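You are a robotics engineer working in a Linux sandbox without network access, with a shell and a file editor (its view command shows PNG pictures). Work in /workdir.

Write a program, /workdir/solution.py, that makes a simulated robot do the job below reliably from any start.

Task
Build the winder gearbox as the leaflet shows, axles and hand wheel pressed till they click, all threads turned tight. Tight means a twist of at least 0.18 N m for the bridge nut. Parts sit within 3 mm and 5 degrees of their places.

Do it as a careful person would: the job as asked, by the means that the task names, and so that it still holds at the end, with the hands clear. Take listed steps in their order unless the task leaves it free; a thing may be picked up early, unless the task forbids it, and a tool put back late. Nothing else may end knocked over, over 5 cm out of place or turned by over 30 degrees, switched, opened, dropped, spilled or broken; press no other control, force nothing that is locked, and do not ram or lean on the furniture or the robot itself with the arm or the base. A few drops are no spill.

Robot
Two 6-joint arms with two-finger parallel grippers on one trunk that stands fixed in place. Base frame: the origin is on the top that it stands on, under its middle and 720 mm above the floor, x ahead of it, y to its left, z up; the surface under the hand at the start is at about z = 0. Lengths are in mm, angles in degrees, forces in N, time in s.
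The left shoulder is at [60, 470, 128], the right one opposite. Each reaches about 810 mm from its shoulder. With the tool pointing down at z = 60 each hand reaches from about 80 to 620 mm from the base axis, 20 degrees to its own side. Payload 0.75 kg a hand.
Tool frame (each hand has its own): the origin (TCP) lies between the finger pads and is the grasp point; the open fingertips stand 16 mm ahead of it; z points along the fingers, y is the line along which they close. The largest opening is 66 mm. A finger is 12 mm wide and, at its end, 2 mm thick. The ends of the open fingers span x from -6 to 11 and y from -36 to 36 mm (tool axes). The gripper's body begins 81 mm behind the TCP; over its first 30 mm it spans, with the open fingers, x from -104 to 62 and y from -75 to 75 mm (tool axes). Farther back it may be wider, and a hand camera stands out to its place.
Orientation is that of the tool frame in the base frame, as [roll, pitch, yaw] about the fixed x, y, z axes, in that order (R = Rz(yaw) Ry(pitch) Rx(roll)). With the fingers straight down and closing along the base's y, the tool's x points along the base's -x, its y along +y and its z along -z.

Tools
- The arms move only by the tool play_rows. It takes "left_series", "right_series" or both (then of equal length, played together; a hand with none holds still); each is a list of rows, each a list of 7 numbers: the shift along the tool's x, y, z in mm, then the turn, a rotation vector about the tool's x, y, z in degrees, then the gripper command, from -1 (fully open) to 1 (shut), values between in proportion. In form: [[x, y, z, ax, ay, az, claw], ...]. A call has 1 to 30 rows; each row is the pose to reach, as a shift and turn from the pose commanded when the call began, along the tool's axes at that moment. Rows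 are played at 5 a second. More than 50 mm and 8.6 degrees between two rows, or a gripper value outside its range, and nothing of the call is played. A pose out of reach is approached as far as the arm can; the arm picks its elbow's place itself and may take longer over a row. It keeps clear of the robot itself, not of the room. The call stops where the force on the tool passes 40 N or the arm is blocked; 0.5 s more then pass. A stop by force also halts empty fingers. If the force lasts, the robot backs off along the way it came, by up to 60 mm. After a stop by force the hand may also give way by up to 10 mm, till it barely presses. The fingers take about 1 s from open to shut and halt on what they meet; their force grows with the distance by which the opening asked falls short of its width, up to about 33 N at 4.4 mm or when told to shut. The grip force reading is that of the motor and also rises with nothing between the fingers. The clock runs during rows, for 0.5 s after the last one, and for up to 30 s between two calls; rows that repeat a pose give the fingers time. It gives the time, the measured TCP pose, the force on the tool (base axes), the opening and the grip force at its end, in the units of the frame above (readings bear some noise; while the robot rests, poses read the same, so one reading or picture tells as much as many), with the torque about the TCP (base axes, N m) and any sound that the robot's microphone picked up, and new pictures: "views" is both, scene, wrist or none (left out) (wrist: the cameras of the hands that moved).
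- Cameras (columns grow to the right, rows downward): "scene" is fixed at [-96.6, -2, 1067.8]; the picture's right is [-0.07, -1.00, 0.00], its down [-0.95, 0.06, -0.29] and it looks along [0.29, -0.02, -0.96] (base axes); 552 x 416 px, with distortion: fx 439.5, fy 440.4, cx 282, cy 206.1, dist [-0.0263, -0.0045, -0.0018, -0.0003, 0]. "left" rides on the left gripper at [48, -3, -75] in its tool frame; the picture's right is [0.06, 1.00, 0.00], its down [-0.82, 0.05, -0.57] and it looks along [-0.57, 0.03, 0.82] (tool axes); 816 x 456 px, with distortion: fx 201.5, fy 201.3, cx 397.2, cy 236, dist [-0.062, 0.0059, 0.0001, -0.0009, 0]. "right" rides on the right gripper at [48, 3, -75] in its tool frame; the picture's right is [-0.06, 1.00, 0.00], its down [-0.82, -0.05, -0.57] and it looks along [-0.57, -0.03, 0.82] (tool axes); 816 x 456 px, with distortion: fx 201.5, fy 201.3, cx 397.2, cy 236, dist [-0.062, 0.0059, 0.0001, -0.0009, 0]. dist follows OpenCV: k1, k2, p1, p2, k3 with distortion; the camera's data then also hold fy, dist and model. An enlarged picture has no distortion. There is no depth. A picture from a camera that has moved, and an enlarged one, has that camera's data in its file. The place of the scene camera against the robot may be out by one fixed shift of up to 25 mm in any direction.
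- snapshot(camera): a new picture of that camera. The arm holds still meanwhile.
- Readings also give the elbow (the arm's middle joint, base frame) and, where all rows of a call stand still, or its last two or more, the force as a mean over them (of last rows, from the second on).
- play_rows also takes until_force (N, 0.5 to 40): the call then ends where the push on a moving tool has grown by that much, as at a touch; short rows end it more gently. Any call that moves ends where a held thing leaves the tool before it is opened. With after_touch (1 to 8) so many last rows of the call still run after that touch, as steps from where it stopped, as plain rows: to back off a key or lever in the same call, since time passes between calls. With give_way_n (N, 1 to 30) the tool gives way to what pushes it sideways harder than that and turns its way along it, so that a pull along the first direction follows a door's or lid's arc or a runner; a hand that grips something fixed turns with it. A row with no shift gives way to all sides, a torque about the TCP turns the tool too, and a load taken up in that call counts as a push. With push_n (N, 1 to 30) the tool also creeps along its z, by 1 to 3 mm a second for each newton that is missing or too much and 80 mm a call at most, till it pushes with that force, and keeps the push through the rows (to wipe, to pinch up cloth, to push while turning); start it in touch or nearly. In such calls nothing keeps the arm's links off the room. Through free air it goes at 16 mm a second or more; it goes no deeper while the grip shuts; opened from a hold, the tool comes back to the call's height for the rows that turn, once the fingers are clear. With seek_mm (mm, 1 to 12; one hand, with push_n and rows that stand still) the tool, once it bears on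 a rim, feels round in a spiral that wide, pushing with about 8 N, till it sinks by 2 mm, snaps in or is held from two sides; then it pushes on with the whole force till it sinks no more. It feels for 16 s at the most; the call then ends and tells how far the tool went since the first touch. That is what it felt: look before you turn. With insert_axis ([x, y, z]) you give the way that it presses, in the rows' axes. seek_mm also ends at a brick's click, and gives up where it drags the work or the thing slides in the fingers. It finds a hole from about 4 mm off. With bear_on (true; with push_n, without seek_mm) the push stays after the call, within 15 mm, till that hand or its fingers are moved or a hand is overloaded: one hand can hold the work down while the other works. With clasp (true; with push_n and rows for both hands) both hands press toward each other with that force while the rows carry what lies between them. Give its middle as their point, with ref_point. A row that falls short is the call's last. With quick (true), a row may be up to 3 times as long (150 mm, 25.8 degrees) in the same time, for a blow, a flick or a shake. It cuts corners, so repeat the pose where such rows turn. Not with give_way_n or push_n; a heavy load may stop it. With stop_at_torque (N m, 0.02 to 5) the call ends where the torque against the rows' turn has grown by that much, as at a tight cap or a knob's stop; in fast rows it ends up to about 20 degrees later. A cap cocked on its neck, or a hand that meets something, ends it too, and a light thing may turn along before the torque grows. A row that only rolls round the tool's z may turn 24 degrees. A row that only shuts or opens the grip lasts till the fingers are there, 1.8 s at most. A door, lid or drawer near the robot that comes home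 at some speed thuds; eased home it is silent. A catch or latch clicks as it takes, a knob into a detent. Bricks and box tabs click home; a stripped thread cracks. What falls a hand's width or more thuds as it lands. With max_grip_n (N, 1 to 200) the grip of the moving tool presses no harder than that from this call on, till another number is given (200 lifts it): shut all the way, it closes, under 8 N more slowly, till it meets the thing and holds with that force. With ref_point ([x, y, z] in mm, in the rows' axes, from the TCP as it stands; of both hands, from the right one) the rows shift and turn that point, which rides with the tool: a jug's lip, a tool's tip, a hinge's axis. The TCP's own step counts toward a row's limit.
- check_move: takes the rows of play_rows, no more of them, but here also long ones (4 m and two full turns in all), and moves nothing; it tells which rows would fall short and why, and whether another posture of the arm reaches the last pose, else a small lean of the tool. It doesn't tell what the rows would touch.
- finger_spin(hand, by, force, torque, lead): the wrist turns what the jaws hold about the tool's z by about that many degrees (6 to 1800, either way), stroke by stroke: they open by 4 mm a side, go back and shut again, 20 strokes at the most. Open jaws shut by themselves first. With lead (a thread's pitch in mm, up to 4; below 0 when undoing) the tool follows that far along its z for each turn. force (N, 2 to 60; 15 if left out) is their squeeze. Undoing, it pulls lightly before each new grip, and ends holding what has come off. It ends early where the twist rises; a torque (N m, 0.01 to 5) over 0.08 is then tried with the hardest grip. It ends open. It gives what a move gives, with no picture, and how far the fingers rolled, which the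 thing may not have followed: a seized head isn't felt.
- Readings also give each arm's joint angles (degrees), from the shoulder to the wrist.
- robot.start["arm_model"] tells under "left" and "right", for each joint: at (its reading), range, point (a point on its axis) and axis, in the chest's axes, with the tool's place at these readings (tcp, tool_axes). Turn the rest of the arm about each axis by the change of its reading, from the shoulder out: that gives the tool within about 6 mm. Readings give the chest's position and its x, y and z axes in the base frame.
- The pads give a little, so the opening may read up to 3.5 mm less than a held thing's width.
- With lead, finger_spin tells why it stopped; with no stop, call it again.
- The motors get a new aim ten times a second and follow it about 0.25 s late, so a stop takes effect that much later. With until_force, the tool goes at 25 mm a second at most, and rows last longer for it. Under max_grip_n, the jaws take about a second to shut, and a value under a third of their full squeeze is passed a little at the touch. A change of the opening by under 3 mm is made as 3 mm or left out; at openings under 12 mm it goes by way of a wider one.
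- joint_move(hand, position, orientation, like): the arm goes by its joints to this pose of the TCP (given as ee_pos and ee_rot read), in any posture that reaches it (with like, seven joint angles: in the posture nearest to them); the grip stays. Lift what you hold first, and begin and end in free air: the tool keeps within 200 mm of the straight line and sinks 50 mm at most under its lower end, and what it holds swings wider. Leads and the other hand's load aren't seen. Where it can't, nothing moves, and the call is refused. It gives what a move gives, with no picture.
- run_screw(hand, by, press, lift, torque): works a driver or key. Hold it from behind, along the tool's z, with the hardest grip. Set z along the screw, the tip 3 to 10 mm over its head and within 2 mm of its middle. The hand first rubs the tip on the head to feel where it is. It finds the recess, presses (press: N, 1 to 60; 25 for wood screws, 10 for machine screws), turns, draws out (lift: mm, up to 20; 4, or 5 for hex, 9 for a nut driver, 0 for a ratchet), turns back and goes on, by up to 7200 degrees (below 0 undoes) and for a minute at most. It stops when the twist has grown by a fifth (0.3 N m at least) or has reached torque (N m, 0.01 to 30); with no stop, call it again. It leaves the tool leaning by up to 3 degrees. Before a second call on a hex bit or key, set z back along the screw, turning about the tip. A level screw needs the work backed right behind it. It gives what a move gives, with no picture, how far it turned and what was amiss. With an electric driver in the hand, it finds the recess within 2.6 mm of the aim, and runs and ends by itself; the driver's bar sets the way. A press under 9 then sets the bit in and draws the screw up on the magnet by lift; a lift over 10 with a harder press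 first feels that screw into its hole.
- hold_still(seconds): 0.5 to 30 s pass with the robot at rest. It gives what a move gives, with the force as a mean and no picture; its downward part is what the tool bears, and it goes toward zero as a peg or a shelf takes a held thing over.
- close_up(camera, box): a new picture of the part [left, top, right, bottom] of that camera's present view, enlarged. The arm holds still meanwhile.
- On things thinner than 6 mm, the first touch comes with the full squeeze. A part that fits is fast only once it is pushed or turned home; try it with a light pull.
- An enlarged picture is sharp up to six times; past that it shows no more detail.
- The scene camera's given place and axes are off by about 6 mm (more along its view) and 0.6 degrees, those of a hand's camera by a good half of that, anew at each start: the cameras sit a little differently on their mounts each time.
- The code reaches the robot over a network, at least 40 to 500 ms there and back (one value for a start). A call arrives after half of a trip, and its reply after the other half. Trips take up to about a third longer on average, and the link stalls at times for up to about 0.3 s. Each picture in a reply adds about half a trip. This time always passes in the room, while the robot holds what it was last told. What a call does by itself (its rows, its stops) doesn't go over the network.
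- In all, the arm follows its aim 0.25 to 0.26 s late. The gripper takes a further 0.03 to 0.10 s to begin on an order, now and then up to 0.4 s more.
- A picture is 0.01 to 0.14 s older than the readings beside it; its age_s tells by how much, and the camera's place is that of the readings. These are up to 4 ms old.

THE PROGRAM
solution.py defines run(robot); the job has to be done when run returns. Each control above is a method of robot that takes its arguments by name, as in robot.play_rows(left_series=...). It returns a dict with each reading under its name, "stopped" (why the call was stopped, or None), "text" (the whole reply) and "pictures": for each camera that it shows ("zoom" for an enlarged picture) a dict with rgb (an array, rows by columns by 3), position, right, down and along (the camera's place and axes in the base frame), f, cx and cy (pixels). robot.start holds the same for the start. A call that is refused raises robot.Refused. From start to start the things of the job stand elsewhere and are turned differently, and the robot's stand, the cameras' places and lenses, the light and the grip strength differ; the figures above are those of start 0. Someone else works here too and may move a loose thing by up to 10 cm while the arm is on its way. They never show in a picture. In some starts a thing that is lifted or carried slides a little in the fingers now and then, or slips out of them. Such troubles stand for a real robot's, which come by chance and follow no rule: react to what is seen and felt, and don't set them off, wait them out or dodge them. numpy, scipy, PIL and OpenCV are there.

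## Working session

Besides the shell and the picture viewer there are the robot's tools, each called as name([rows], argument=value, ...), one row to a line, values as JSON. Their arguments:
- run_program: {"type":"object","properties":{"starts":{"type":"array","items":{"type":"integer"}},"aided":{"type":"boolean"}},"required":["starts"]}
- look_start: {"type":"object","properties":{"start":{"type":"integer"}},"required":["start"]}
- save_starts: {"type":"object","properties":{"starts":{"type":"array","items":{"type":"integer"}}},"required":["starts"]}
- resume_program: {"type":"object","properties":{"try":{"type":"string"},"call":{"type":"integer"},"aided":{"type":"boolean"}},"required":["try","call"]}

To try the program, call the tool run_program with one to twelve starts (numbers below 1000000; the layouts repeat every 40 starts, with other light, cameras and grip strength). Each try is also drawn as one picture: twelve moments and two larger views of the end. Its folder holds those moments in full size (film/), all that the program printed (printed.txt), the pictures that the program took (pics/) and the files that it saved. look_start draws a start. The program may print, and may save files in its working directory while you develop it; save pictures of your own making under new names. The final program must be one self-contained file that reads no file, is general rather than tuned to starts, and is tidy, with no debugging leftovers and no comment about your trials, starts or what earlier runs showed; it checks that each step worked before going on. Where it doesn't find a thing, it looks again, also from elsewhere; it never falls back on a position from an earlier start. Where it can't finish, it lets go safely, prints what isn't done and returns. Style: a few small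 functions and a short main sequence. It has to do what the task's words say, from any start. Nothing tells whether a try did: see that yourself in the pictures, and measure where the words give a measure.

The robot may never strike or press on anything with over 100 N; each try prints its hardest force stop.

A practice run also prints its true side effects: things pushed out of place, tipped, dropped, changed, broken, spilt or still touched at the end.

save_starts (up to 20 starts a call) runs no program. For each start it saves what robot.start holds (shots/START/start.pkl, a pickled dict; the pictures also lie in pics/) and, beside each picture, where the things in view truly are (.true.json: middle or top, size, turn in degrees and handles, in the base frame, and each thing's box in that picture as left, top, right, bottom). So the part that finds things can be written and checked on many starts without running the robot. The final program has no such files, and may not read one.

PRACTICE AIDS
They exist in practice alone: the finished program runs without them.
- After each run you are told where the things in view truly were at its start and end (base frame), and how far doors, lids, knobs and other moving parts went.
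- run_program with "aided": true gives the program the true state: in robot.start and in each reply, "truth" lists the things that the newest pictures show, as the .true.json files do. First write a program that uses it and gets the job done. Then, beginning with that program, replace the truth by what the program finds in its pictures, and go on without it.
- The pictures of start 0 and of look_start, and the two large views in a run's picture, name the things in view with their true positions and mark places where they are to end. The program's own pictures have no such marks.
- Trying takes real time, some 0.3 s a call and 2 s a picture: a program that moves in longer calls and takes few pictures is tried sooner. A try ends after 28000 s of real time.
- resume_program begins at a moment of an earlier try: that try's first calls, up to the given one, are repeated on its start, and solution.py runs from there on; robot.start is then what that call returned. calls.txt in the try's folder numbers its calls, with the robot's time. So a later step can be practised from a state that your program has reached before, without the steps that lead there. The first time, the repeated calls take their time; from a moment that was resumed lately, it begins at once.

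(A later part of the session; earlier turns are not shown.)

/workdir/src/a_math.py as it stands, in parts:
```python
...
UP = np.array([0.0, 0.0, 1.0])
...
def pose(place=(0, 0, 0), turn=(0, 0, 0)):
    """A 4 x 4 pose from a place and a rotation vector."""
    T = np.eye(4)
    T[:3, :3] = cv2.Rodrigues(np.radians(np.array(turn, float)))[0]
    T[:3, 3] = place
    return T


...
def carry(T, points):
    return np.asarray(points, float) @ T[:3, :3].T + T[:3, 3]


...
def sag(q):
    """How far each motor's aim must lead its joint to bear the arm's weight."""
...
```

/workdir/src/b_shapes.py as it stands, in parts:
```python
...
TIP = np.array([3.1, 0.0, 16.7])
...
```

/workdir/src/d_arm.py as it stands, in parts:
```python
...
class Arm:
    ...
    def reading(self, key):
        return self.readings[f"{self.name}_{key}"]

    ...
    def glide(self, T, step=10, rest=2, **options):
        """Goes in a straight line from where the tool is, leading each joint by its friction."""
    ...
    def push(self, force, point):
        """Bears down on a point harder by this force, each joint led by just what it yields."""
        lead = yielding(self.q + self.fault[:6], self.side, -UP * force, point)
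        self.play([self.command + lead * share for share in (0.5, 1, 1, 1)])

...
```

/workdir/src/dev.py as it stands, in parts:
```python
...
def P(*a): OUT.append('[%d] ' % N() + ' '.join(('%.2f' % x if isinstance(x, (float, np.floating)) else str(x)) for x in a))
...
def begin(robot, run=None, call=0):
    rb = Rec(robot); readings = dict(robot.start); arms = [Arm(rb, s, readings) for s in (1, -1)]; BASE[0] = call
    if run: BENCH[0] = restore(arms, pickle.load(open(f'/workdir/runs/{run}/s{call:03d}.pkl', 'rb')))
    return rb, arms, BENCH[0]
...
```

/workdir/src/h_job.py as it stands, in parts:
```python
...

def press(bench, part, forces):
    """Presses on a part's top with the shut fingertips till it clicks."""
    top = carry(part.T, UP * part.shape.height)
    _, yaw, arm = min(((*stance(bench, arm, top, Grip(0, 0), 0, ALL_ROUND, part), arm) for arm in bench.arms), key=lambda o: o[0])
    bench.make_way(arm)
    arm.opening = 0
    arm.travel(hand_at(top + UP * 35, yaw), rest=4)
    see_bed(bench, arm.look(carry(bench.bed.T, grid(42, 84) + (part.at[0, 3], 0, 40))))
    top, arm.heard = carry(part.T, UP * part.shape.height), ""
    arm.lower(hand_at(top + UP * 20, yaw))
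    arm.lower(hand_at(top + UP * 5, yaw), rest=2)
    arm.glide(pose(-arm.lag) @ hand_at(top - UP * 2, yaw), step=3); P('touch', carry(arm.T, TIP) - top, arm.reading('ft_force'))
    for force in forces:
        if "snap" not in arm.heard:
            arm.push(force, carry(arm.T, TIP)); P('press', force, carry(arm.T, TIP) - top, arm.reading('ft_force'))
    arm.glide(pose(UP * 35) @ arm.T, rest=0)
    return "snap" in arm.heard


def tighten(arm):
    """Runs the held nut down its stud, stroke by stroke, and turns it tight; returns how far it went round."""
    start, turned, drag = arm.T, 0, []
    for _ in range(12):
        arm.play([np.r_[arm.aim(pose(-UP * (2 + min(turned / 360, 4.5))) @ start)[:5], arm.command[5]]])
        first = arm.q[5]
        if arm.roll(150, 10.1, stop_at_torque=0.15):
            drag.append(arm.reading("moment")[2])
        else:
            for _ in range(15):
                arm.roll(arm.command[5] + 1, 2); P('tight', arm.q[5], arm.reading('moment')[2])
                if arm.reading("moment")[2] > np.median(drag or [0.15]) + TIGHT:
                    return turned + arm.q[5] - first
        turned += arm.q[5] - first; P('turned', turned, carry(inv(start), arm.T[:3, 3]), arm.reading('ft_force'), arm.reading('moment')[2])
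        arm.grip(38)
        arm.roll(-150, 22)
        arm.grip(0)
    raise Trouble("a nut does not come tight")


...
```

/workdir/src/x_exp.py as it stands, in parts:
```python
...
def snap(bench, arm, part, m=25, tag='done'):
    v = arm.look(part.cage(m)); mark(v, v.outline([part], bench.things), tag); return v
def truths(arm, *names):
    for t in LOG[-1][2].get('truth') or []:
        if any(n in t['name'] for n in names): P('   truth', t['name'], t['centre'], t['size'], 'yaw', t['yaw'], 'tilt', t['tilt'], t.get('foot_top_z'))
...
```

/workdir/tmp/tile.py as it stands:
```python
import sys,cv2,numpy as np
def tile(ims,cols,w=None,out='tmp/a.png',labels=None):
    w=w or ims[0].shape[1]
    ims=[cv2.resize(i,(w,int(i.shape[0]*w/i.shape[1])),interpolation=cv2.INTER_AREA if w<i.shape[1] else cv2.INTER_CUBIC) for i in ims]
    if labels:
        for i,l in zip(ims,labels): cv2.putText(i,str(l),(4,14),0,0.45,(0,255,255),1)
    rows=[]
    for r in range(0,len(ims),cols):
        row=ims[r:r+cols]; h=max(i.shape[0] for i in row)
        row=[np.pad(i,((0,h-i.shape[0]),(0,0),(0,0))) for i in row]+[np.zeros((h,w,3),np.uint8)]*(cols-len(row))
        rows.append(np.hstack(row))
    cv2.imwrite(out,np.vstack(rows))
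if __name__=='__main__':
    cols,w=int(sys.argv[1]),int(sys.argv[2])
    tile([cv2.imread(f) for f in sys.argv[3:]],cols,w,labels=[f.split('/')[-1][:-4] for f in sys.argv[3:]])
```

```bash
cd /workdir; cat src/dev.py src/x_exp.py tmp/mk.sh tmp/off.py tmp/last.sh
```

```text
import pickle, os, time, traceback
np.set_printoptions(suppress=True, linewidth=200, precision=2)
LOG = []; OUT = []; BASE = [0]
class Rec:
    def __init__(s, robot): s.r = robot; s.start = robot.start; s.Refused = robot.Refused; s.last = robot.start; LOG.append(('start', {}, robot.start))
    def __getattr__(s, n):
        def f(**k):
            try: r = getattr(s.r, n)(**k)
            except Exception as e: P('REFUSED', n, str(e)[:200]); raise
            LOG.append((n, k, r))
            if 'left_ee_pos' in r: s.last = r
            if r.get('stopped'): P('STOP', r['stopped'][:200])
            for l in r['text'].split('\n'):
                if l.startswith('heard'): P(l)
            return r
        return f
def N(): return len(LOG) - 1 + BASE[0]
def P(*a): OUT.append('[%d] ' % N() + ' '.join(('%.2f' % x if isinstance(x, (float, np.floating)) else str(x)) for x in a))
VIEWS = []
def save():
    for n, k, r in LOG: r.pop('pictures', None) if n != 'start' else None
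    pickle.dump(LOG, open('log.pkl', 'wb')); open('out.txt', 'w').write('\n'.join(OUT) + '\n'); pickle.dump(VIEWS, open('views.pkl', 'wb'))
def mark(v, pts, name, im=None, col=(0, 0, 255)):
    if im is None: im = (255 * ((v.rgb[..., ::-1] - 8) / 255) ** 0.7).astype(np.uint8).copy()
    for u in v.pixels(pts[:, :3]): cv2.circle(im, (int(u[0] * 8), int(u[1] * 8)), 7, col, -1, cv2.LINE_AA, 3)
    cv2.imwrite('m%03d_%s.jpg' % (N(), name), im); return im
def say(A, tag):
    r = A.robot.last; extra = [l for l in r['text'].split('\n') if not l.startswith(('left_', 'right_', 'chest', 'time', 'left joints', 'right joints', 'stops so', 'stopped'))]
    P(tag, 't', r['time'], 'at', A.T[:3, 3], 'F', A.reading('ft_force'), 'M', A.reading('moment'), 'w', A.width, '|', (r['stopped'] or '')[:110], extra or '')
def tip(tag, bench, arm, part, seat):
    P(tag, untwist(inv(bench.bed.T @ seat) @ part.T), 'F', arm.reading('ft_force'), 'w', arm.width)
def dump(bench):
    idx = lambda b: None if b is None else ('arm', b.side) if isinstance(b, Arm) else bench.things.index(b)
    return dict(arms=[{n: np.copy(getattr(a, n)) if n in ('fault', 'mount') else getattr(a, n) for n in ('fault', 'mount', 'command', 'opening', 'lag', 'astray')} for a in bench.arms],
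                things=[(t.name, t.at.copy(), idx(t.base), {k: v for k, v in t.__dict__.items() if k not in ('name', 'at', 'base', 'shape')}) for t in bench.things],
                other={k: v for k, v in bench.__dict__.items() if k not in ('arms', 'bed', 'things')})
def checkpoint(bench, tag=''):
    pickle.dump(dump(bench), open('s%03d.pkl' % N(), 'wb')); P('=====', tag, 't', bench.arms[0].readings['time'])
def restore(arms, st):
    for a, d in zip(arms, st['arms']): a.__dict__.update(d)
    things = [Thing(n, at) for n, at, *_ in st['things']]
    for t, (_, _, b, extra) in zip(things, st['things']):
        t.base = None if b is None else things[b] if isinstance(b, int) else arms[b[1] < 0]; t.__dict__.update(extra)
    bench = Bench(arms, things[0]); bench.things = things; bench.__dict__.update(st['other']); return bench
BENCH = [None]
def begin(robot, run=None, call=0):
    rb = Rec(robot); readings = dict(robot.start); arms = [Arm(rb, s, readings) for s in (1, -1)]; BASE[0] = call
    if run: BENCH[0] = restore(arms, pickle.load(open(f'/workdir/runs/{run}/s{call:03d}.pkl', 'rb')))
    return rb, arms, BENCH[0]
_fit, _look = fit, Arm.look
def fit(view, T, edges, *a):
    F, share = _fit(view, T, edges, *a); import sys; who = sys._getframe(1).f_code.co_name
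    P('  fit', who, len(edges), share, untwist(inv(T) @ F), 'at', F[:3, 3])
    if len(edges): mark(view, moved(F @ inv(T), edges), who)
    return F, share
def look(self, points):
    v = _look(self, points); import sys
    VIEWS.append(dict(n=N(), who=sys._getframe(1).f_code.co_name, side=self.side, T=v.T, tool=self.T, q=self.q, width=self.width, f=v.f, centre=v.centre, state=dump(BENCH[0]) if BENCH[0] else None, truth=LOG[-1][2].get('truth'))); return v
Arm.look = look
def guarded(f):
    def run(robot):
        try: f(robot)
        except Exception: P(traceback.format_exc()[-900:])
        finally:
            if BENCH[0]: checkpoint(BENCH[0], 'end')
            save()
    return run
def loose(bench, name): return [t for t in bench.things if t.name == name and t.base is None]
def axle(bench, x): return min([t for t in bench.things if t.name == 'axle' and t.base is bench.bed], key=lambda t: abs(t.at[0, 3] - x))
def patch(bench):
    for t in bench.things:
        if t.base is None: t.at = pose(-2 * UP) @ t.at
        elif t.name != 'axle': t.at = pose(2 * UP) @ t.at
def snap(bench, arm, part, m=25, tag='done'):
    v = arm.look(part.cage(m)); mark(v, v.outline([part], bench.things), tag); return v
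def truths(arm, *names):
    for t in LOG[-1][2].get('truth') or []:
        if any(n in t['name'] for n in names): P('   truth', t['name'], t['centre'], t['size'], 'yaw', t['yaw'], 'tilt', t['tilt'], t.get('foot_top_z'))
def set_down(bench, arm, part, goal):
    hand = lambda z: pose(UP * z) @ goal @ inv(part.at)
    arm.travel(hand(CLEAR), rest=0); arm.glide(hand(18), step=25, rest=4)
    see_held(arm.look(part.cage(8)), arm, part)
    arm.lower(hand(5)); arm.glide(pose(-arm.lag) @ hand(-1), step=3); P('set', part.place - goal[:3, 3])
    let_go(arm, part, None, goal)
def bring(bench, part, x, z):
    goal = bench.bed.T @ shift(x, 0, z)
    for straight in (False, True):
        m = next_move(bench, part, goal, straight); P('move', part.name, m.cost, m.arm.name, m[2:5], m.goal is goal)
        pick(bench, m, part)
        end = pose(m.goal[:3, 3], (0, 0, heading(part.T[:3, 0]) + m.place_yaw - m.pick_yaw))
        if m.goal is goal: return m.arm, pose((x, 0, z), (0, 0, heading(end[:3, 0]) - heading(goal[:3, 0])))
        set_down(bench, m.arm, part, pose(-2 * UP) @ end)
cd /workdir; cat src/[a-w]_*.py src/dev.py src/x_exp.py - > solution.py
import sys,pickle,glob,time
for f in ('a_math','b_shapes','c_vision'): exec(open(f'/workdir/src/{f}.py').read())
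sys.path.insert(0,'/workdir/tmp'); from tile import tile
np.set_printoptions(suppress=True, linewidth=200, precision=2)
def ee(r,n): return pose(r[n+'_ee_pos'],Rotation.from_euler('xyz',r[n+'_ee_rot'],degrees=True).as_rotvec(degrees=True))
def setfault(v,fault):
    v.tool=tool_at(v.q+fault[:6],v.side); v.T=v.tool@twist(fault[6:])@MOUNT[v.side]; v.fingers=Thing('fingers',v.tool,shape=Fingers(v.width))
def zooms(run,faults=None):
    L=pickle.load(open(f'/workdir/runs/{run}/log.pkl','rb')); out=[]
    for i,(n,k,r) in enumerate(L):
        if n=='close_up' and k['camera']!='scene':
            nm=k['camera']; side=1 if nm=='left' else -1
            v=View(r['pictures']['zoom'],None,None); v.side=side; v.i=i; v.q=joints_for(ee(last,nm),side); v.width=last[nm+'_gripper_width']; v.truth=r.get('truth')
            setfault(v,faults[side] if faults else np.zeros(12)); out.append(v)
        elif 'left_ee_pos' in r: last=r
    return out
def draw(v,pts,col=(0,0,255),im=None,gamma=.7):
    if im is None: im=(255*((v.rgb[...,::-1]-8)/255)**gamma).astype(np.uint8).copy()
    for u in v.pixels(pts[:,:3]): cv2.circle(im,(int(u[0]*8),int(u[1]*8)),7,col,-1,cv2.LINE_AA,3)
    return im
TRUTH=pickle.load(open('/workdir/tmp/allt.pkl','rb'))
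def views(run):
    V=pickle.load(open(f'/workdir/runs/{run}/views.pkl','rb')); F=sorted(glob.glob(f'/workdir/runs/{run}/pics/*zoom*.png'))[-len(V):]; out=[]
    for d,f in zip(V,F):
        v=View(dict(rgb=cv2.imread(f)[...,::-1],f=d['f'][0],fy=d['f'][1],cx=d['centre'][0],cy=d['centre'][1]),d['T'],Thing('fingers',d['tool'],shape=Fingers(d['width'])))
        v.__dict__.update({k:d[k] for k in ('n','who','side','q','state','truth','tool')}); v.file=f; out.append(v)
    return out
cd /workdir; R=$(ls -d runs/* | tail -1); echo $R; cat $R/out.txt; tail -1 $R/calls.txt
```

View /workdir/start0/pics/000_scene.png

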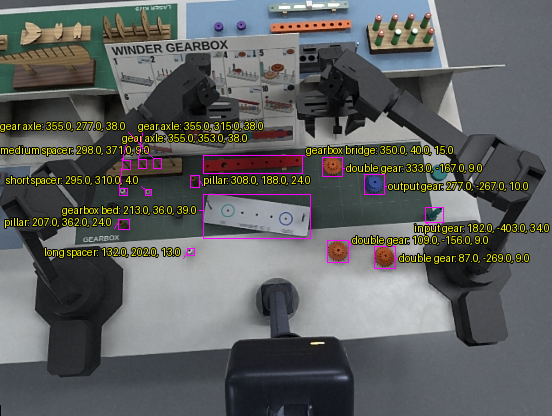

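```bash
cd /workdir; sh tmp/last.sh; ls runs/032_start0 runs/032_start0/pics | head -60; tail -25 runs/032_start0/calls.txt; tail -22 solution.py; ls shots/0 shots/0/pics; cat old/src_v2/x_exp.py
```

```text
runs/032_start0
[647]    truth hand wheel [225.0, 110.0, 84.0] [42.0, 42.0, 15.0] yaw -124.00 tilt 0 [76.0, 91.0]
[647] ===== loose t 1362.50
[650]   fit see_bed 168 0.88 [-0.59 -1.27  0.05 -0.   -0.   -0.06] at [206.03  41.86  -2.15]
[653] touch [ 0.13 -0.4  -0.3 ] [0.4, -0.8, 7.4]
[654] press 4 [ 0.09 -0.64 -0.34] [1.0, -3.5, 11.7]
[655] press 4 [ 0.   -0.37 -0.56] [-3.7, 4.7, 14.2]
[656] press 4 [ 0.05 -0.36 -0.54] [-0.4, 0.3, 16.9]
[657] press 4 [-0.04 -0.45 -0.64] [0.9, 2.0, 20.6]
[658] heard: snap
[658] press 4 [-0.59 -0.07 -1.75] [-1.9, 2.0, 23.8]
[659] heard: pop
[659] True
[660]    truth input gear [225.0, 110.0, 50.0] [27.0, 27.0, 67.0] yaw -20.00 tilt 0 [16.0, 83.0]
[660]    truth hand wheel [225.0, 110.0, 83.0] [42.0, 42.0, 15.0] yaw -124.00 tilt 0 [75.0, 90.0]
[660] ===== end t 1391.40
660 1391.8 s close_up
runs/032_start0:
calls.txt
film
film.png
log.pkl
m647_done.jpg
m650_see_bed.jpg
m660_done.jpg
out.txt
pics
printed.txt
s647.pkl
s660.pkl
solution.py
views.pkl

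runs/032_start0/pics:
717_zoom.json
717_zoom.png
720_zoom.json
720_zoom.png
723_zoom.json
723_zoom.png
734_zoom.json
734_zoom.png
636 1342.0 s play_rows
637 1347.7 s play_rows
638 1349.9 s play_rows
639 1350.3 s close_up
640 1352.6 s play_rows
641 1354.1 s play_rows
642 1356.1 s play_rows
643 1358.0 s play_rows
644 1358.4 s close_up
645 1360.3 s play_rows
646 1362.5 s play_rows
647 1362.9 s close_up
648 1369.5 s play_rows
649 1374.2 s play_rows
650 1374.7 s close_up
651 1376.9 s play_rows
652 1379.0 s play_rows
653 1380.8 s play_rows
654 1382.5 s play_rows
655 1384.3 s play_rows
656 1386.0 s play_rows
657 1387.7 s play_rows
658 1389.5 s play_rows
659 1391.4 s play_rows
660 1391.8 s close_up
def set_down(bench, arm, part, goal):
    hand = lambda z: pose(UP * z) @ goal @ inv(part.at)
    arm.travel(hand(CLEAR), rest=0); arm.glide(hand(18), step=25, rest=4)
    see_held(arm.look(part.cage(8)), arm, part)
    arm.lower(hand(5)); arm.glide(pose(-arm.lag) @ hand(-1), step=3); P('set', part.place - goal[:3, 3])
    let_go(arm, part, None, goal)
def bring(bench, part, x, z):
    goal = bench.bed.T @ shift(x, 0, z)
    for straight in (False, True):
        m = next_move(bench, part, goal, straight); P('move', part.name, m.cost, m.arm.name, m[2:5], m.goal is goal)
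        pick(bench, m, part)
        end = pose(m.goal[:3, 3], (0, 0, heading(part.T[:3, 0]) + m.place_yaw - m.pick_yaw))
        if m.goal is goal: return m.arm, pose((x, 0, z), (0, 0, heading(end[:3, 0]) - heading(goal[:3, 0])))
        set_down(bench, m.arm, part, pose(-2 * UP) @ end)
@guarded
def run(robot):
    rb, arms, bench = begin(robot, '031_start0', 644); bed = bench.bed
    arm = arms[1]; part = [t for t in bench.things if t.base is arm][0]
    arm.grip(arm.width + 12); part.base, part.at = bed, shift(-2 * PITCH, 0, 76)
    arm.glide(pose(UP * 30) @ arm.T, step=15, rest=3); snap(bench, arm, part); truths(arm, 'wheel')
    checkpoint(bench, 'loose')
    P(press(bench, part, [4] * 8)); snap(bench, arms[0], part); truths(arm, 'wheel', 'input')
shots/0:
pics
start.pkl

shots/0/pics:
000_left.json
000_left.png
000_left.true.json
000_right.json
000_right.png
000_right.true.json
000_scene.json
000_scene.png
000_scene.true.json
def best_move(bench, part, goal):
    m = min((direct_move(bench, a, part, part.T, goal) for a in bench.arms), key=lambda m: m.cost)
    P('move', part.name, m.cost, m.arm.name, m[2:]); return m
def mount(bench, part, x, z, entry, release=True):
    checkpoint(bench, part.name); bed = bench.bed
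    m = best_move(bench, part, bed.T @ shift(x, 0, z)); arm = m.arm
    pick(bench, m, part)
    turn = 0 if part.name == 'bridge' else heading(part.T[:3, 0]) + m.place_yaw - m.pick_yaw - heading(bed.T[:3, 0])
    seat = pose((x, 0, z), (0, 0, turn))
    hand, height = thread(bench, arm, part, seat, entry)
    if part.name != 'input gear':
        arm.glide(hand(z - 1), step=8); tip('down', bench, arm, part, seat)
        for a in (3, 6, 9, 12, 15, 9, 3, -3):
            if height() < z + 4.5: break
            c = part.place; arm.glide(pose(c) @ spin(2, a) @ pose(-c) @ hand(height() - 3), rest=1); tip(a, bench, arm, part, seat)
    if part.name == 'axle':
        arm.heard = ''
        for F in (6, 10, 14, 18, 22):
            arm.push(F, part.place); tip(F, bench, arm, part, seat)
            if arm.heard: break
    if release:
        let_go(arm, part, bed, seat); v = arm.look(part.cage(25)); mark(v, v.outline([part], bench.things), 'done')
    if 'pop' in arm.heard: press(bench, axle(bench, x), (6, 10, 14, 18))
    arm.heard = ''
    return arm, seat, hand, height
def loose(bench, name): return [t for t in bench.things if t.name == name and t.base is None]
def axle(bench, x): return min([t for t in bench.things if t.name == 'axle' and t.base is bench.bed], key=lambda t: abs(t.at[0, 3] - x))
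```

View /workdir/runs/032_start0/film.png

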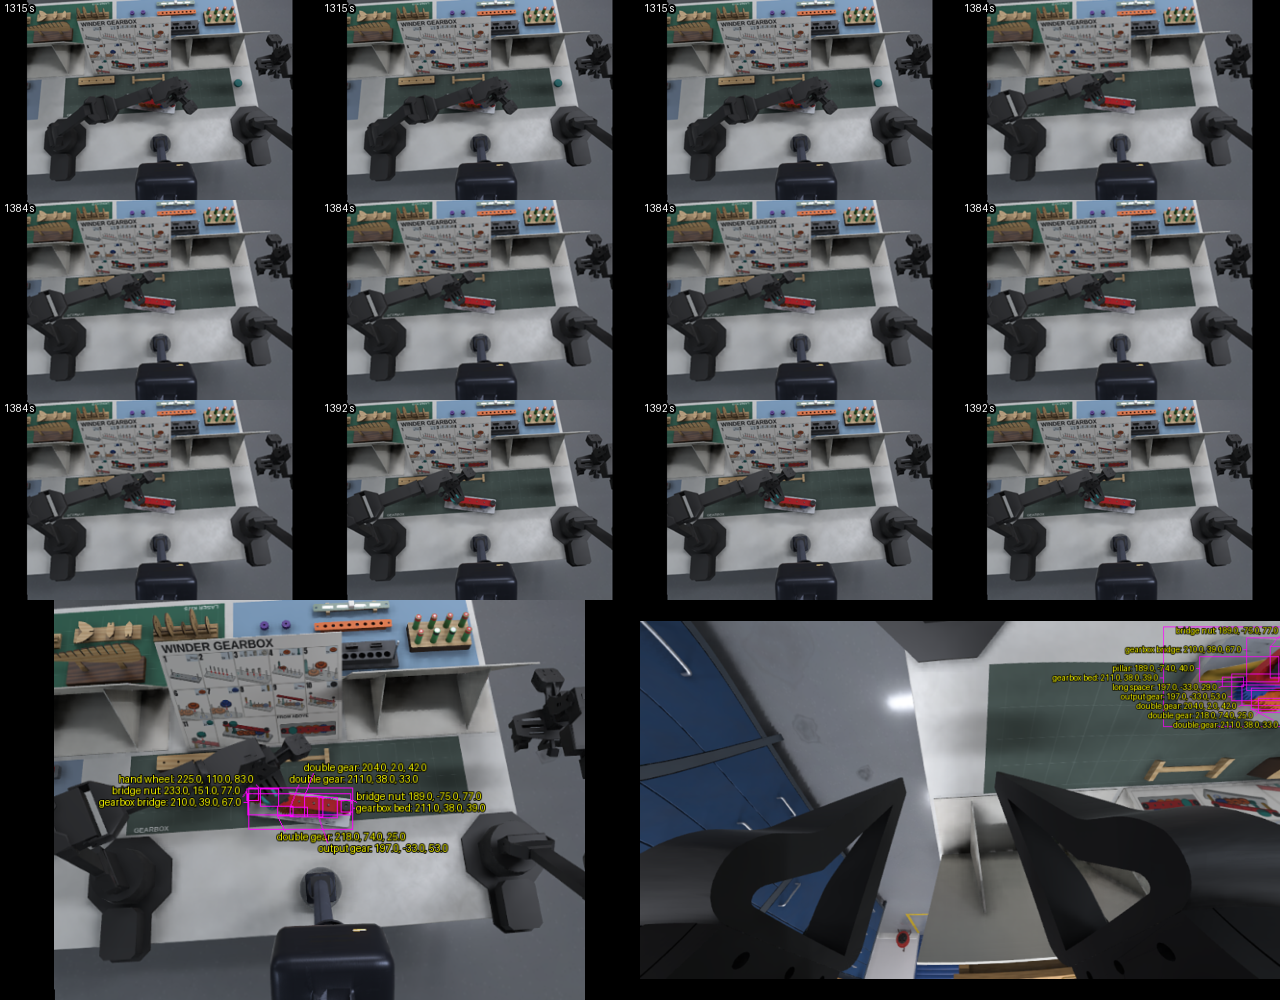

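```bash
cd /workdir; ls runs/008_start1 runs/008_start1/pics; tail -30 runs/008_start1/solution.py; python3 tmp/tile.py 3 600 runs/008_start1/pics/*zoom.png
```

```text
runs/008_start1:
calls.txt
film
film.png
log.pkl
out.txt
pics
printed.txt
solution.py

runs/008_start1/pics:
000_left.json
000_left.png
000_right.json
000_right.png
000_scene.json
000_scene.png
006_zoom.json
006_zoom.png
009_zoom.json
009_zoom.png
013_zoom.json
013_zoom.png
017_zoom.json
017_zoom.png
021_zoom.json
021_zoom.png
024_zoom.json
024_zoom.png
030_zoom.json
030_zoom.png
033_zoom.json
033_zoom.png
037_zoom.json
037_zoom.png
041_zoom.json
041_zoom.png
045_zoom.json
045_zoom.png
048_zoom.json
048_zoom.png
    return np.array([0,-0.45*np.sin(a[0])-0.9*np.cos(a[1])-0.3*z@u,-0.63*np.cos(a[1])-0.2*z@u,0.6*z@F[0][:3,1],-0.25*z@u,0])
class Arm:
    def __init__(s,rb,h):
        s.rb,s.h=rb,h; s.sd=1 if h=='left' else -1; s.g=-1; s.cmd=None
    @property
    def q(s): return ik(rpose(s.rb.last,s.h),s.sd)
    def jm(s,T):
        r=s.rb.joint_move(hand=s.h,position=T[:3,3].tolist(),orientation=Rot.from_matrix(T[:3,:3]).as_euler('xyz',degrees=True).tolist()); s.cmd=T; return r
    def play(s,Q,**k):
        rows=[[*untw(inv(s.cmd)@fk(q,s.sd)).tolist(),s.g] for q in Q]
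        k.setdefault('views','none')
        r=s.rb.play_rows(**{s.h+'_series':rows},**k); s.cmd=fk(Q[-1],s.sd); return r
    def move(s,q,hold=1,**k):
        q0=ik(s.cmd,s.sd); d=np.linalg.norm(fk(q,s.sd)[:3,3]-s.cmd[:3,3]); n=int(max(1,np.ceil(d/35),np.ceil(abs(q-q0).max()/5)))
        return s.play([q0+(q-q0)*i/n for i in range(1,n+1)]+[q]*hold,**k)
    def err(s,T): 
        M=rpose(s.rb.last,s.h); return np.r_[M[:3,3]-T[:3,3],untw(M@inv(T))[3:]]
def run(robot):
    rb=Rec(robot); L=Arm(rb,'left'); Rr=Arm(rb,'right')
    try:
        for A in (L,Rr):
            T=rpose(rb.last,A.h); A.jm(down([T[0,3],T[1,3],max(T[2,3],240)],180))
        Rr.move(ik(down([300,-400,250],180),-1))
        for A in (L,Rr):
            s=A.sd
            for p,yaw in (([330,40,235],180),([180,-20,235],180),([170,230,235],180),([330,280,235],180),([330,520,235],180),([190,600,235],180)):
                q=ik(down([p[0],p[1]*s,p[2]],yaw),s);A.move(q+sag(q),hold=2)
                rb.close_up(camera=A.h,box=[193,0,601,228]); rb.hold_still(seconds=0.5)
            A.move(ik(down([300,400*s,250],180),s))
    finally: save()
```

View /workdir/tmp/a.png

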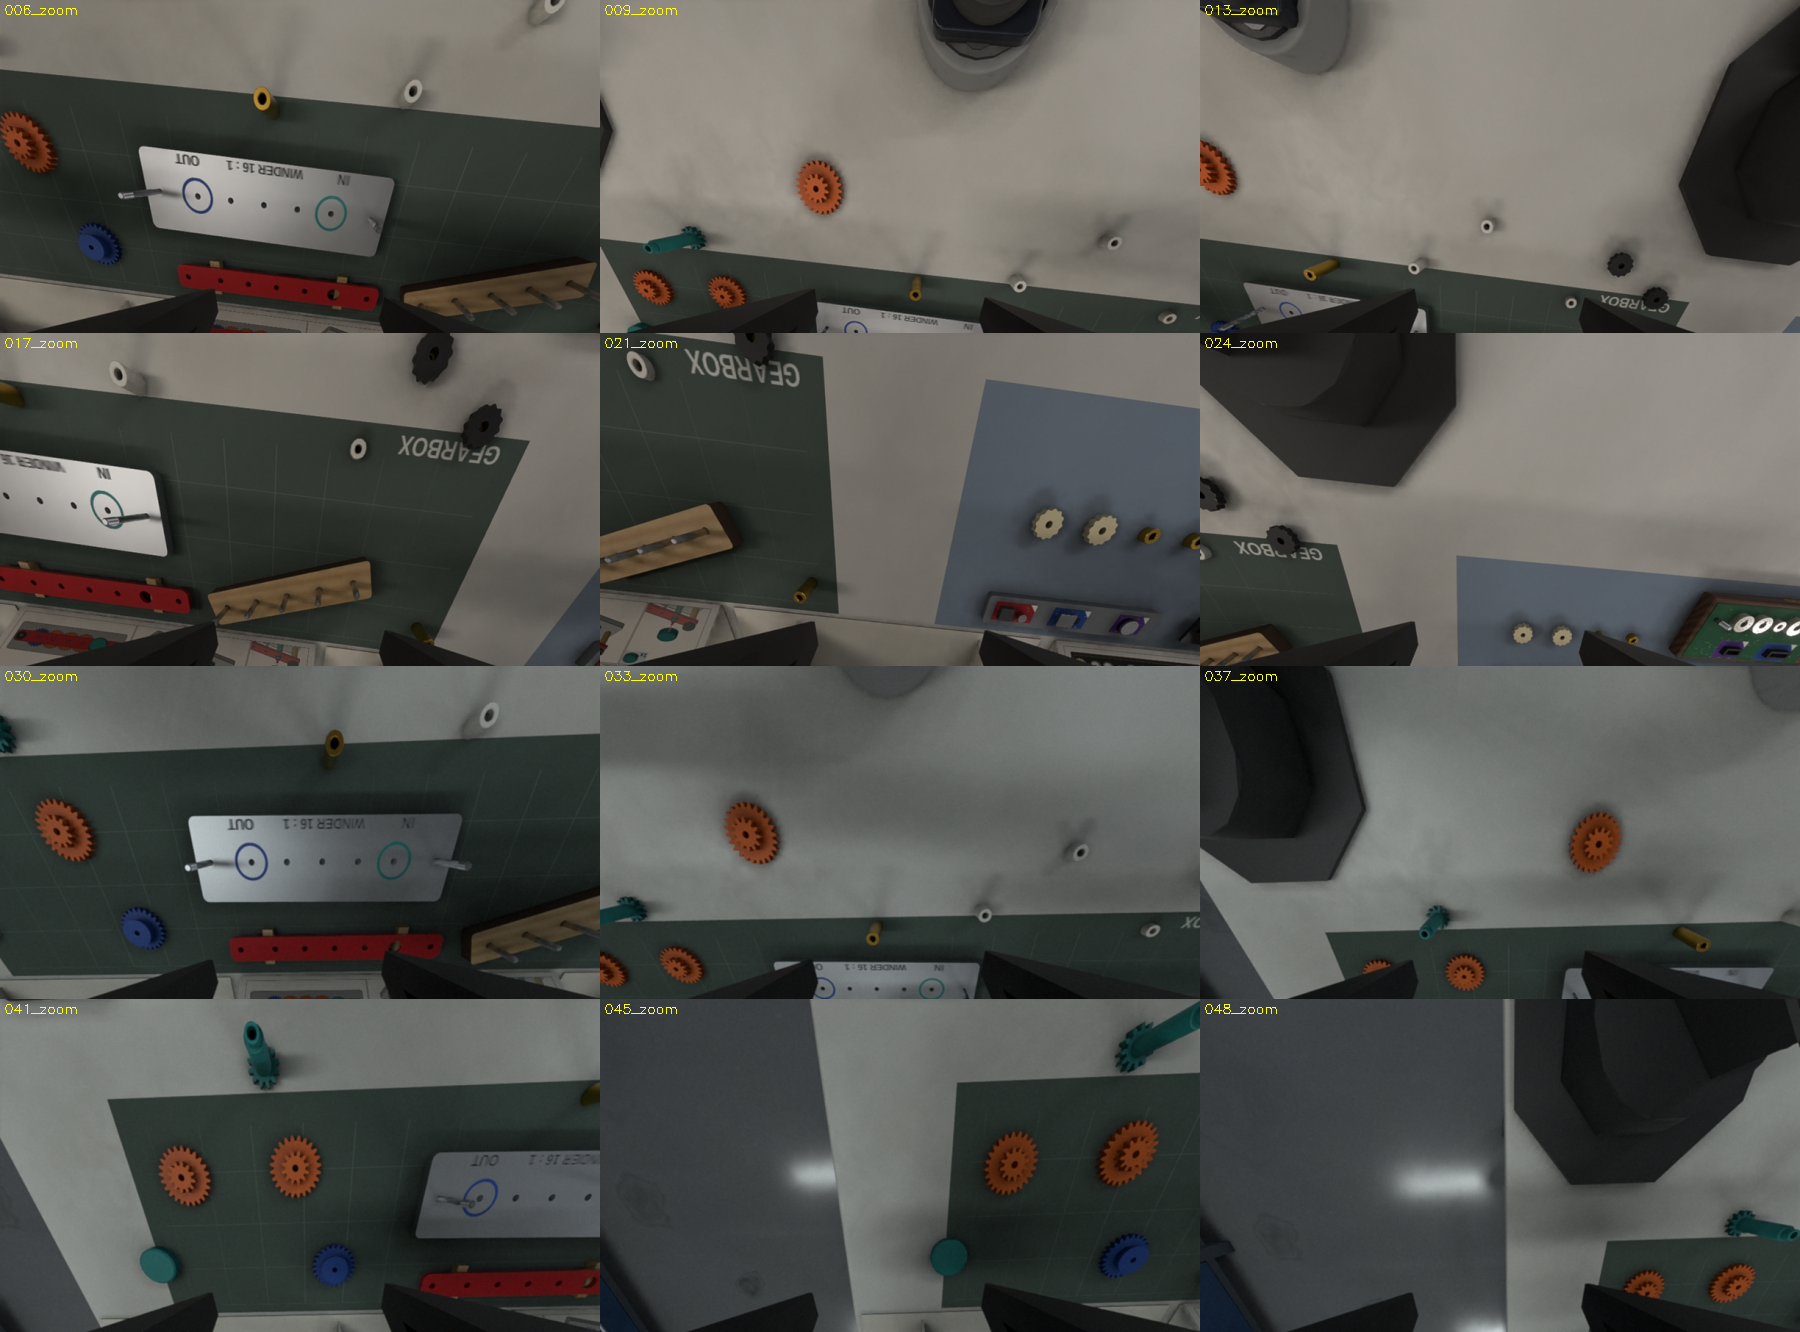

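```bash
cd /workdir; python3 - <<'EOF'
import re
s=open('src/h_job.py').read()
old=s[s.index("    for force in forces:\n        if \"snap\""):s.index("def tighten")]
new='''    load = 0
    while "snap" not in arm.heard and load < most:
        arm.push(4, top); P('press', load, carry(arm.T, TIP) - top, arm.reading('ft_force'), arm.command - arm.q - sag(arm.q))
        load += 4
    arm.push(-load - 20, top); P('unload', carry(arm.T, TIP) - top, arm.reading('ft_force'), arm.command - arm.q - sag(arm.q))
    arm.glide(pose(UP * 35) @ arm.T, rest=0)
    return "snap" in arm.heard


'''
s=s.replace(old,new).replace("def press(bench, part, forces):","def press(bench, part, most):")
open('src/h_job.py','w').write(s)
EOF
sh tmp/mk.sh <<'EOF'
@guarded
def run(robot):
    rb, arms, bench = begin(robot, '032_start0', 660); bed = bench.bed
    part = [t for t in bench.things if t.name == 'hand wheel'][0]; part.at[2, 3] = 75
    P(press(bench, part, 32)); snap(bench, arms[0], part); truths(arms[0], 'wheel', 'input')
EOF
```

```text
(no output)
```

resume_program(try="032_start0", call=660, aided=true)

```text
start 0: the program ran to its end; ended at 1419 s after 16 calls; force stops 0; side effects: none; picture: runs/033_start0/film.png
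truly, at the start (base frame, mm): gearbox bed middle [213.0, 36.0, 39.0], turned -102.0 degrees; short spacer middle [295.0, 310.0, 4.0], turned 98.0 degrees; medium spacer middle [298.0, 371.0, 9.0], turned 66.0 degrees; long spacer middle [132.0, 202.0, 13.0], turned 2.0 degrees; input gear middle [182.0, -403.0, 34.0], turned -75.0 degrees; double gear middle [333.0, -167.0, 9.0], turned -42.0 degrees; double gear middle [87.0, -269.0, 9.0], turned -8.0 degrees; double gear middle [109.0, -156.0, 9.0], turned 8.0 degrees; output gear middle [277.0, -267.0, 10.0], turned 142.0 degrees; pillar middle [207.0, 362.0, 24.0], turned 174.0 degrees; pillar middle [308.0, 188.0, 24.0], turned 51.0 degrees; gearbox bridge middle [350.0, 40.0, 15.0], turned -90.0 degrees; gear axle middle [355.0, 391.0, 38.0], turned -90.0 degrees; gear axle middle [355.0, 353.0, 38.0], turned -90.0 degrees; gear axle middle [355.0, 315.0, 38.0], turned -90.0 degrees; gear axle middle [355.0, 277.0, 38.0], turned -90.0 degrees
truly, at the end (base frame, mm): gearbox bed middle [211.0, 38.0, 39.0], turned -101.0 degrees; long spacer middle [197.0, -33.0, 29.0], turned -9.0 degrees; input gear middle [225.0, 110.0, 50.0], turned -20.0 degrees; double gear middle [218.0, 74.0, 25.0], turned -5.0 degrees; double gear middle [211.0, 38.0, 33.0], turned -17.0 degrees; double gear middle [204.0, 2.0, 42.0], turned 9.0 degrees; output gear middle [197.0, -33.0, 53.0], turned 173.0 degrees; pillar middle [233.0, 151.0, 40.0], turned 129.0 degrees; pillar middle [189.0, -74.0, 40.0], turned -13.0 degrees; gearbox bridge middle [210.0, 39.0, 67.0], turned -101.0 degrees; gear axle middle [218.0, 74.0, 38.0], turned -114.0 degrees; gear axle middle [211.0, 38.0, 38.0], turned -119.0 degrees; gear axle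 middle [204.0, 3.0, 38.0], turned -116.0 degrees; bridge nut middle [233.0, 151.0, 77.0], turned 103.0 degrees; bridge nut middle [189.0, -75.0, 77.0], turned 130.0 degrees; hand wheel middle [225.0, 110.0, 83.0], turned -124.0 degrees
```

```bash
cd /workdir; sh tmp/last.sh
```

```text
runs/033_start0
[662]   fit see_bed 166 0.89 [ 0.1  -0.12  0.   -0.01 -0.   -0.  ] at [205.9   41.78  -2.15]
[665] touch [ 0.13 -0.42 -0.3 ] [0.3, -0.5, 8.0]
[666] press 0 [ 0.26 -0.88 -0.35] [0.0, -2.4, 11.0] [ 0.18  1.14  0.97 -0.02 -0.22  0.02]
[667] press 4 [ 0.02 -0.49 -0.36] [-0.3, -2.7, 14.9] [ 0.13  1.58  1.13  0.06 -0.2  -0.18]
[668] press 8 [-0.09 -0.29 -0.46] [-3.0, 3.8, 16.4] [ 0.13  1.97  1.34  0.03 -0.18 -0.08]
[669] press 12 [-0.09 -0.39 -0.46] [-0.9, 1.3, 21.8] [ 0.14  2.31  1.63 -0.   -0.2   0.04]
[670] press 16 [-0.14 -0.41 -0.57] [-2.9, 3.8, 24.6] [ 0.1   2.66  1.89  0.07 -0.18  0.05]
[671] press 20 [-0.23 -0.41 -0.57] [0.1, 0.2, 29.4] [ 0.11  3.02  2.16  0.06 -0.2  -0.05]
[672] press 24 [-0.24 -0.41 -0.67] [-1.5, 2.5, 30.7] [ 0.11  3.37  2.42  0.04 -0.2  -0.05]
[673] press 28 [-0.23 -0.51 -0.67] [1.2, -1.2, 37.7] [ 0.11  3.71  2.72  0.01 -0.22 -0.04]
[674] unload [ 2.53 -3.59  5.8 ] [1.3, -3.0, -4.6] [ 0.11 -0.52 -0.09 -0.03 -0.18  0.09]
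[675] False
[676]    truth input gear [225.0, 110.0, 50.0] [27.0, 27.0, 67.0] yaw -20.00 tilt 0 [16.0, 83.0]
[676]    truth hand wheel [225.0, 110.0, 83.0] [42.0, 42.0, 15.0] yaw -124.00 tilt 0 [75.0, 90.0]
[676] ===== end t 1417.80
676 1418.3 s close_up
```

```bash
cd /workdir; sh tmp/mk.sh <<'EOF'
@guarded
def run(robot):
    rb, arms, bench = begin(robot, '032_start0', 647); bed = bench.bed
    part = [t for t in bench.things if t.name == 'hand wheel'][0]
    P(press(bench, part, 40)); snap(bench, arms[0], part); truths(arms[0], 'wheel', 'input')
EOF
```

```text
(no output)
```

resume_program(try="032_start0", call=647, aided=true)

```text
start 0: the program ran to its end; ended at 1394 s after 14 calls; force stops 0; side effects: none; picture: runs/034_start0/film.png
truly, at the start (base frame, mm): gearbox bed middle [213.0, 36.0, 39.0], turned -102.0 degrees; short spacer middle [295.0, 310.0, 4.0], turned 98.0 degrees; medium spacer middle [298.0, 371.0, 9.0], turned 66.0 degrees; long spacer middle [132.0, 202.0, 13.0], turned 2.0 degrees; input gear middle [182.0, -403.0, 34.0], turned -75.0 degrees; double gear middle [333.0, -167.0, 9.0], turned -42.0 degrees; double gear middle [87.0, -269.0, 9.0], turned -8.0 degrees; double gear middle [109.0, -156.0, 9.0], turned 8.0 degrees; output gear middle [277.0, -267.0, 10.0], turned 142.0 degrees; pillar middle [207.0, 362.0, 24.0], turned 174.0 degrees; pillar middle [308.0, 188.0, 24.0], turned 51.0 degrees; gearbox bridge middle [350.0, 40.0, 15.0], turned -90.0 degrees; gear axle middle [355.0, 391.0, 38.0], turned -90.0 degrees; gear axle middle [355.0, 353.0, 38.0], turned -90.0 degrees; gear axle middle [355.0, 315.0, 38.0], turned -90.0 degrees; gear axle middle [355.0, 277.0, 38.0], turned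 -90.0 degrees
truly, at the end (base frame, mm): gearbox bed middle [211.0, 38.0, 39.0], turned -101.0 degrees; long spacer middle [197.0, -33.0, 29.0], turned -9.0 degrees; input gear middle [225.0, 110.0, 50.0], turned -20.0 degrees; double gear middle [218.0, 74.0, 25.0], turned -4.0 degrees; double gear middle [211.0, 38.0, 33.0], turned -17.0 degrees; double gear middle [204.0, 2.0, 42.0], turned 9.0 degrees; output gear middle [197.0, -33.0, 53.0], turned 173.0 degrees; pillar middle [233.0, 151.0, 40.0], turned 129.0 degrees; pillar middle [189.0, -74.0, 40.0], turned -13.0 degrees; gearbox bridge middle [210.0, 39.0, 67.0], turned -101.0 degrees; gear axle middle [218.0, 74.0, 38.0], turned -114.0 degrees; gear axle middle [211.0, 38.0, 38.0], turned -119.0 degrees; gear axle middle [204.0, 3.0, 38.0], turned -116.0 degrees; bridge nut middle [233.0, 151.0, 77.0], turned 103.0 degrees; bridge nut middle [189.0, -75.0, 77.0], turned 130.0 degrees; hand wheel middle [225.0, 110.0, 83.0], turned -124.0 degrees
```

```bash
cd /workdir; sh tmp/last.sh
```

```text
runs/034_start0
[650]   fit see_bed 168 0.88 [-0.67 -1.42 -0.07 -0.01 -0.01 -0.05] at [205.9   41.96  -2.27]
[653] touch [ 0.6  -0.13 -0.08] [1.6, -1.5, 8.7]
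[654] press 0 [ 0.63 -0.59 -0.13] [2.2, -3.1, 13.2] [-0.19  1.23  0.99 -0.12 -0.23 -0.05]
[655] press 4 [ 0.4  -0.33 -0.26] [2.0, -4.0, 16.2] [-0.22  1.7   1.07 -0.05 -0.06 -0.13]
[656] press 8 [ 0.19 -0.1  -0.34] [0.4, 2.5, 16.9] [-0.21  2.04  1.36 -0.07 -0.17 -0.12]
[657] press 12 [ 0.19 -0.2  -0.54] [0.7, 1.6, 20.3] [-0.21  2.36  1.63 -0.1  -0.16 -0.12]
[658] heard: snap
[658] press 16 [-0.02 -0.2  -1.54] [-0.7, 2.6, 22.8] [-0.18  2.67  1.78 -0.13  0.01 -0.1 ]
[659] unload [ 1.97 -2.83  3.97] [1.6, -1.1, -5.1] [-0.18 -0.56 -0.31 -0.01 -0.04 -0.01]
[660] True
[661]    truth input gear [225.0, 110.0, 50.0] [27.0, 27.0, 67.0] yaw -20.00 tilt 0 [16.0, 83.0]
[661]    truth hand wheel [225.0, 110.0, 83.0] [42.0, 42.0, 15.0] yaw -124.00 tilt 0 [75.0, 90.0]
[661] ===== end t 1392.90
661 1393.3 s close_up
```

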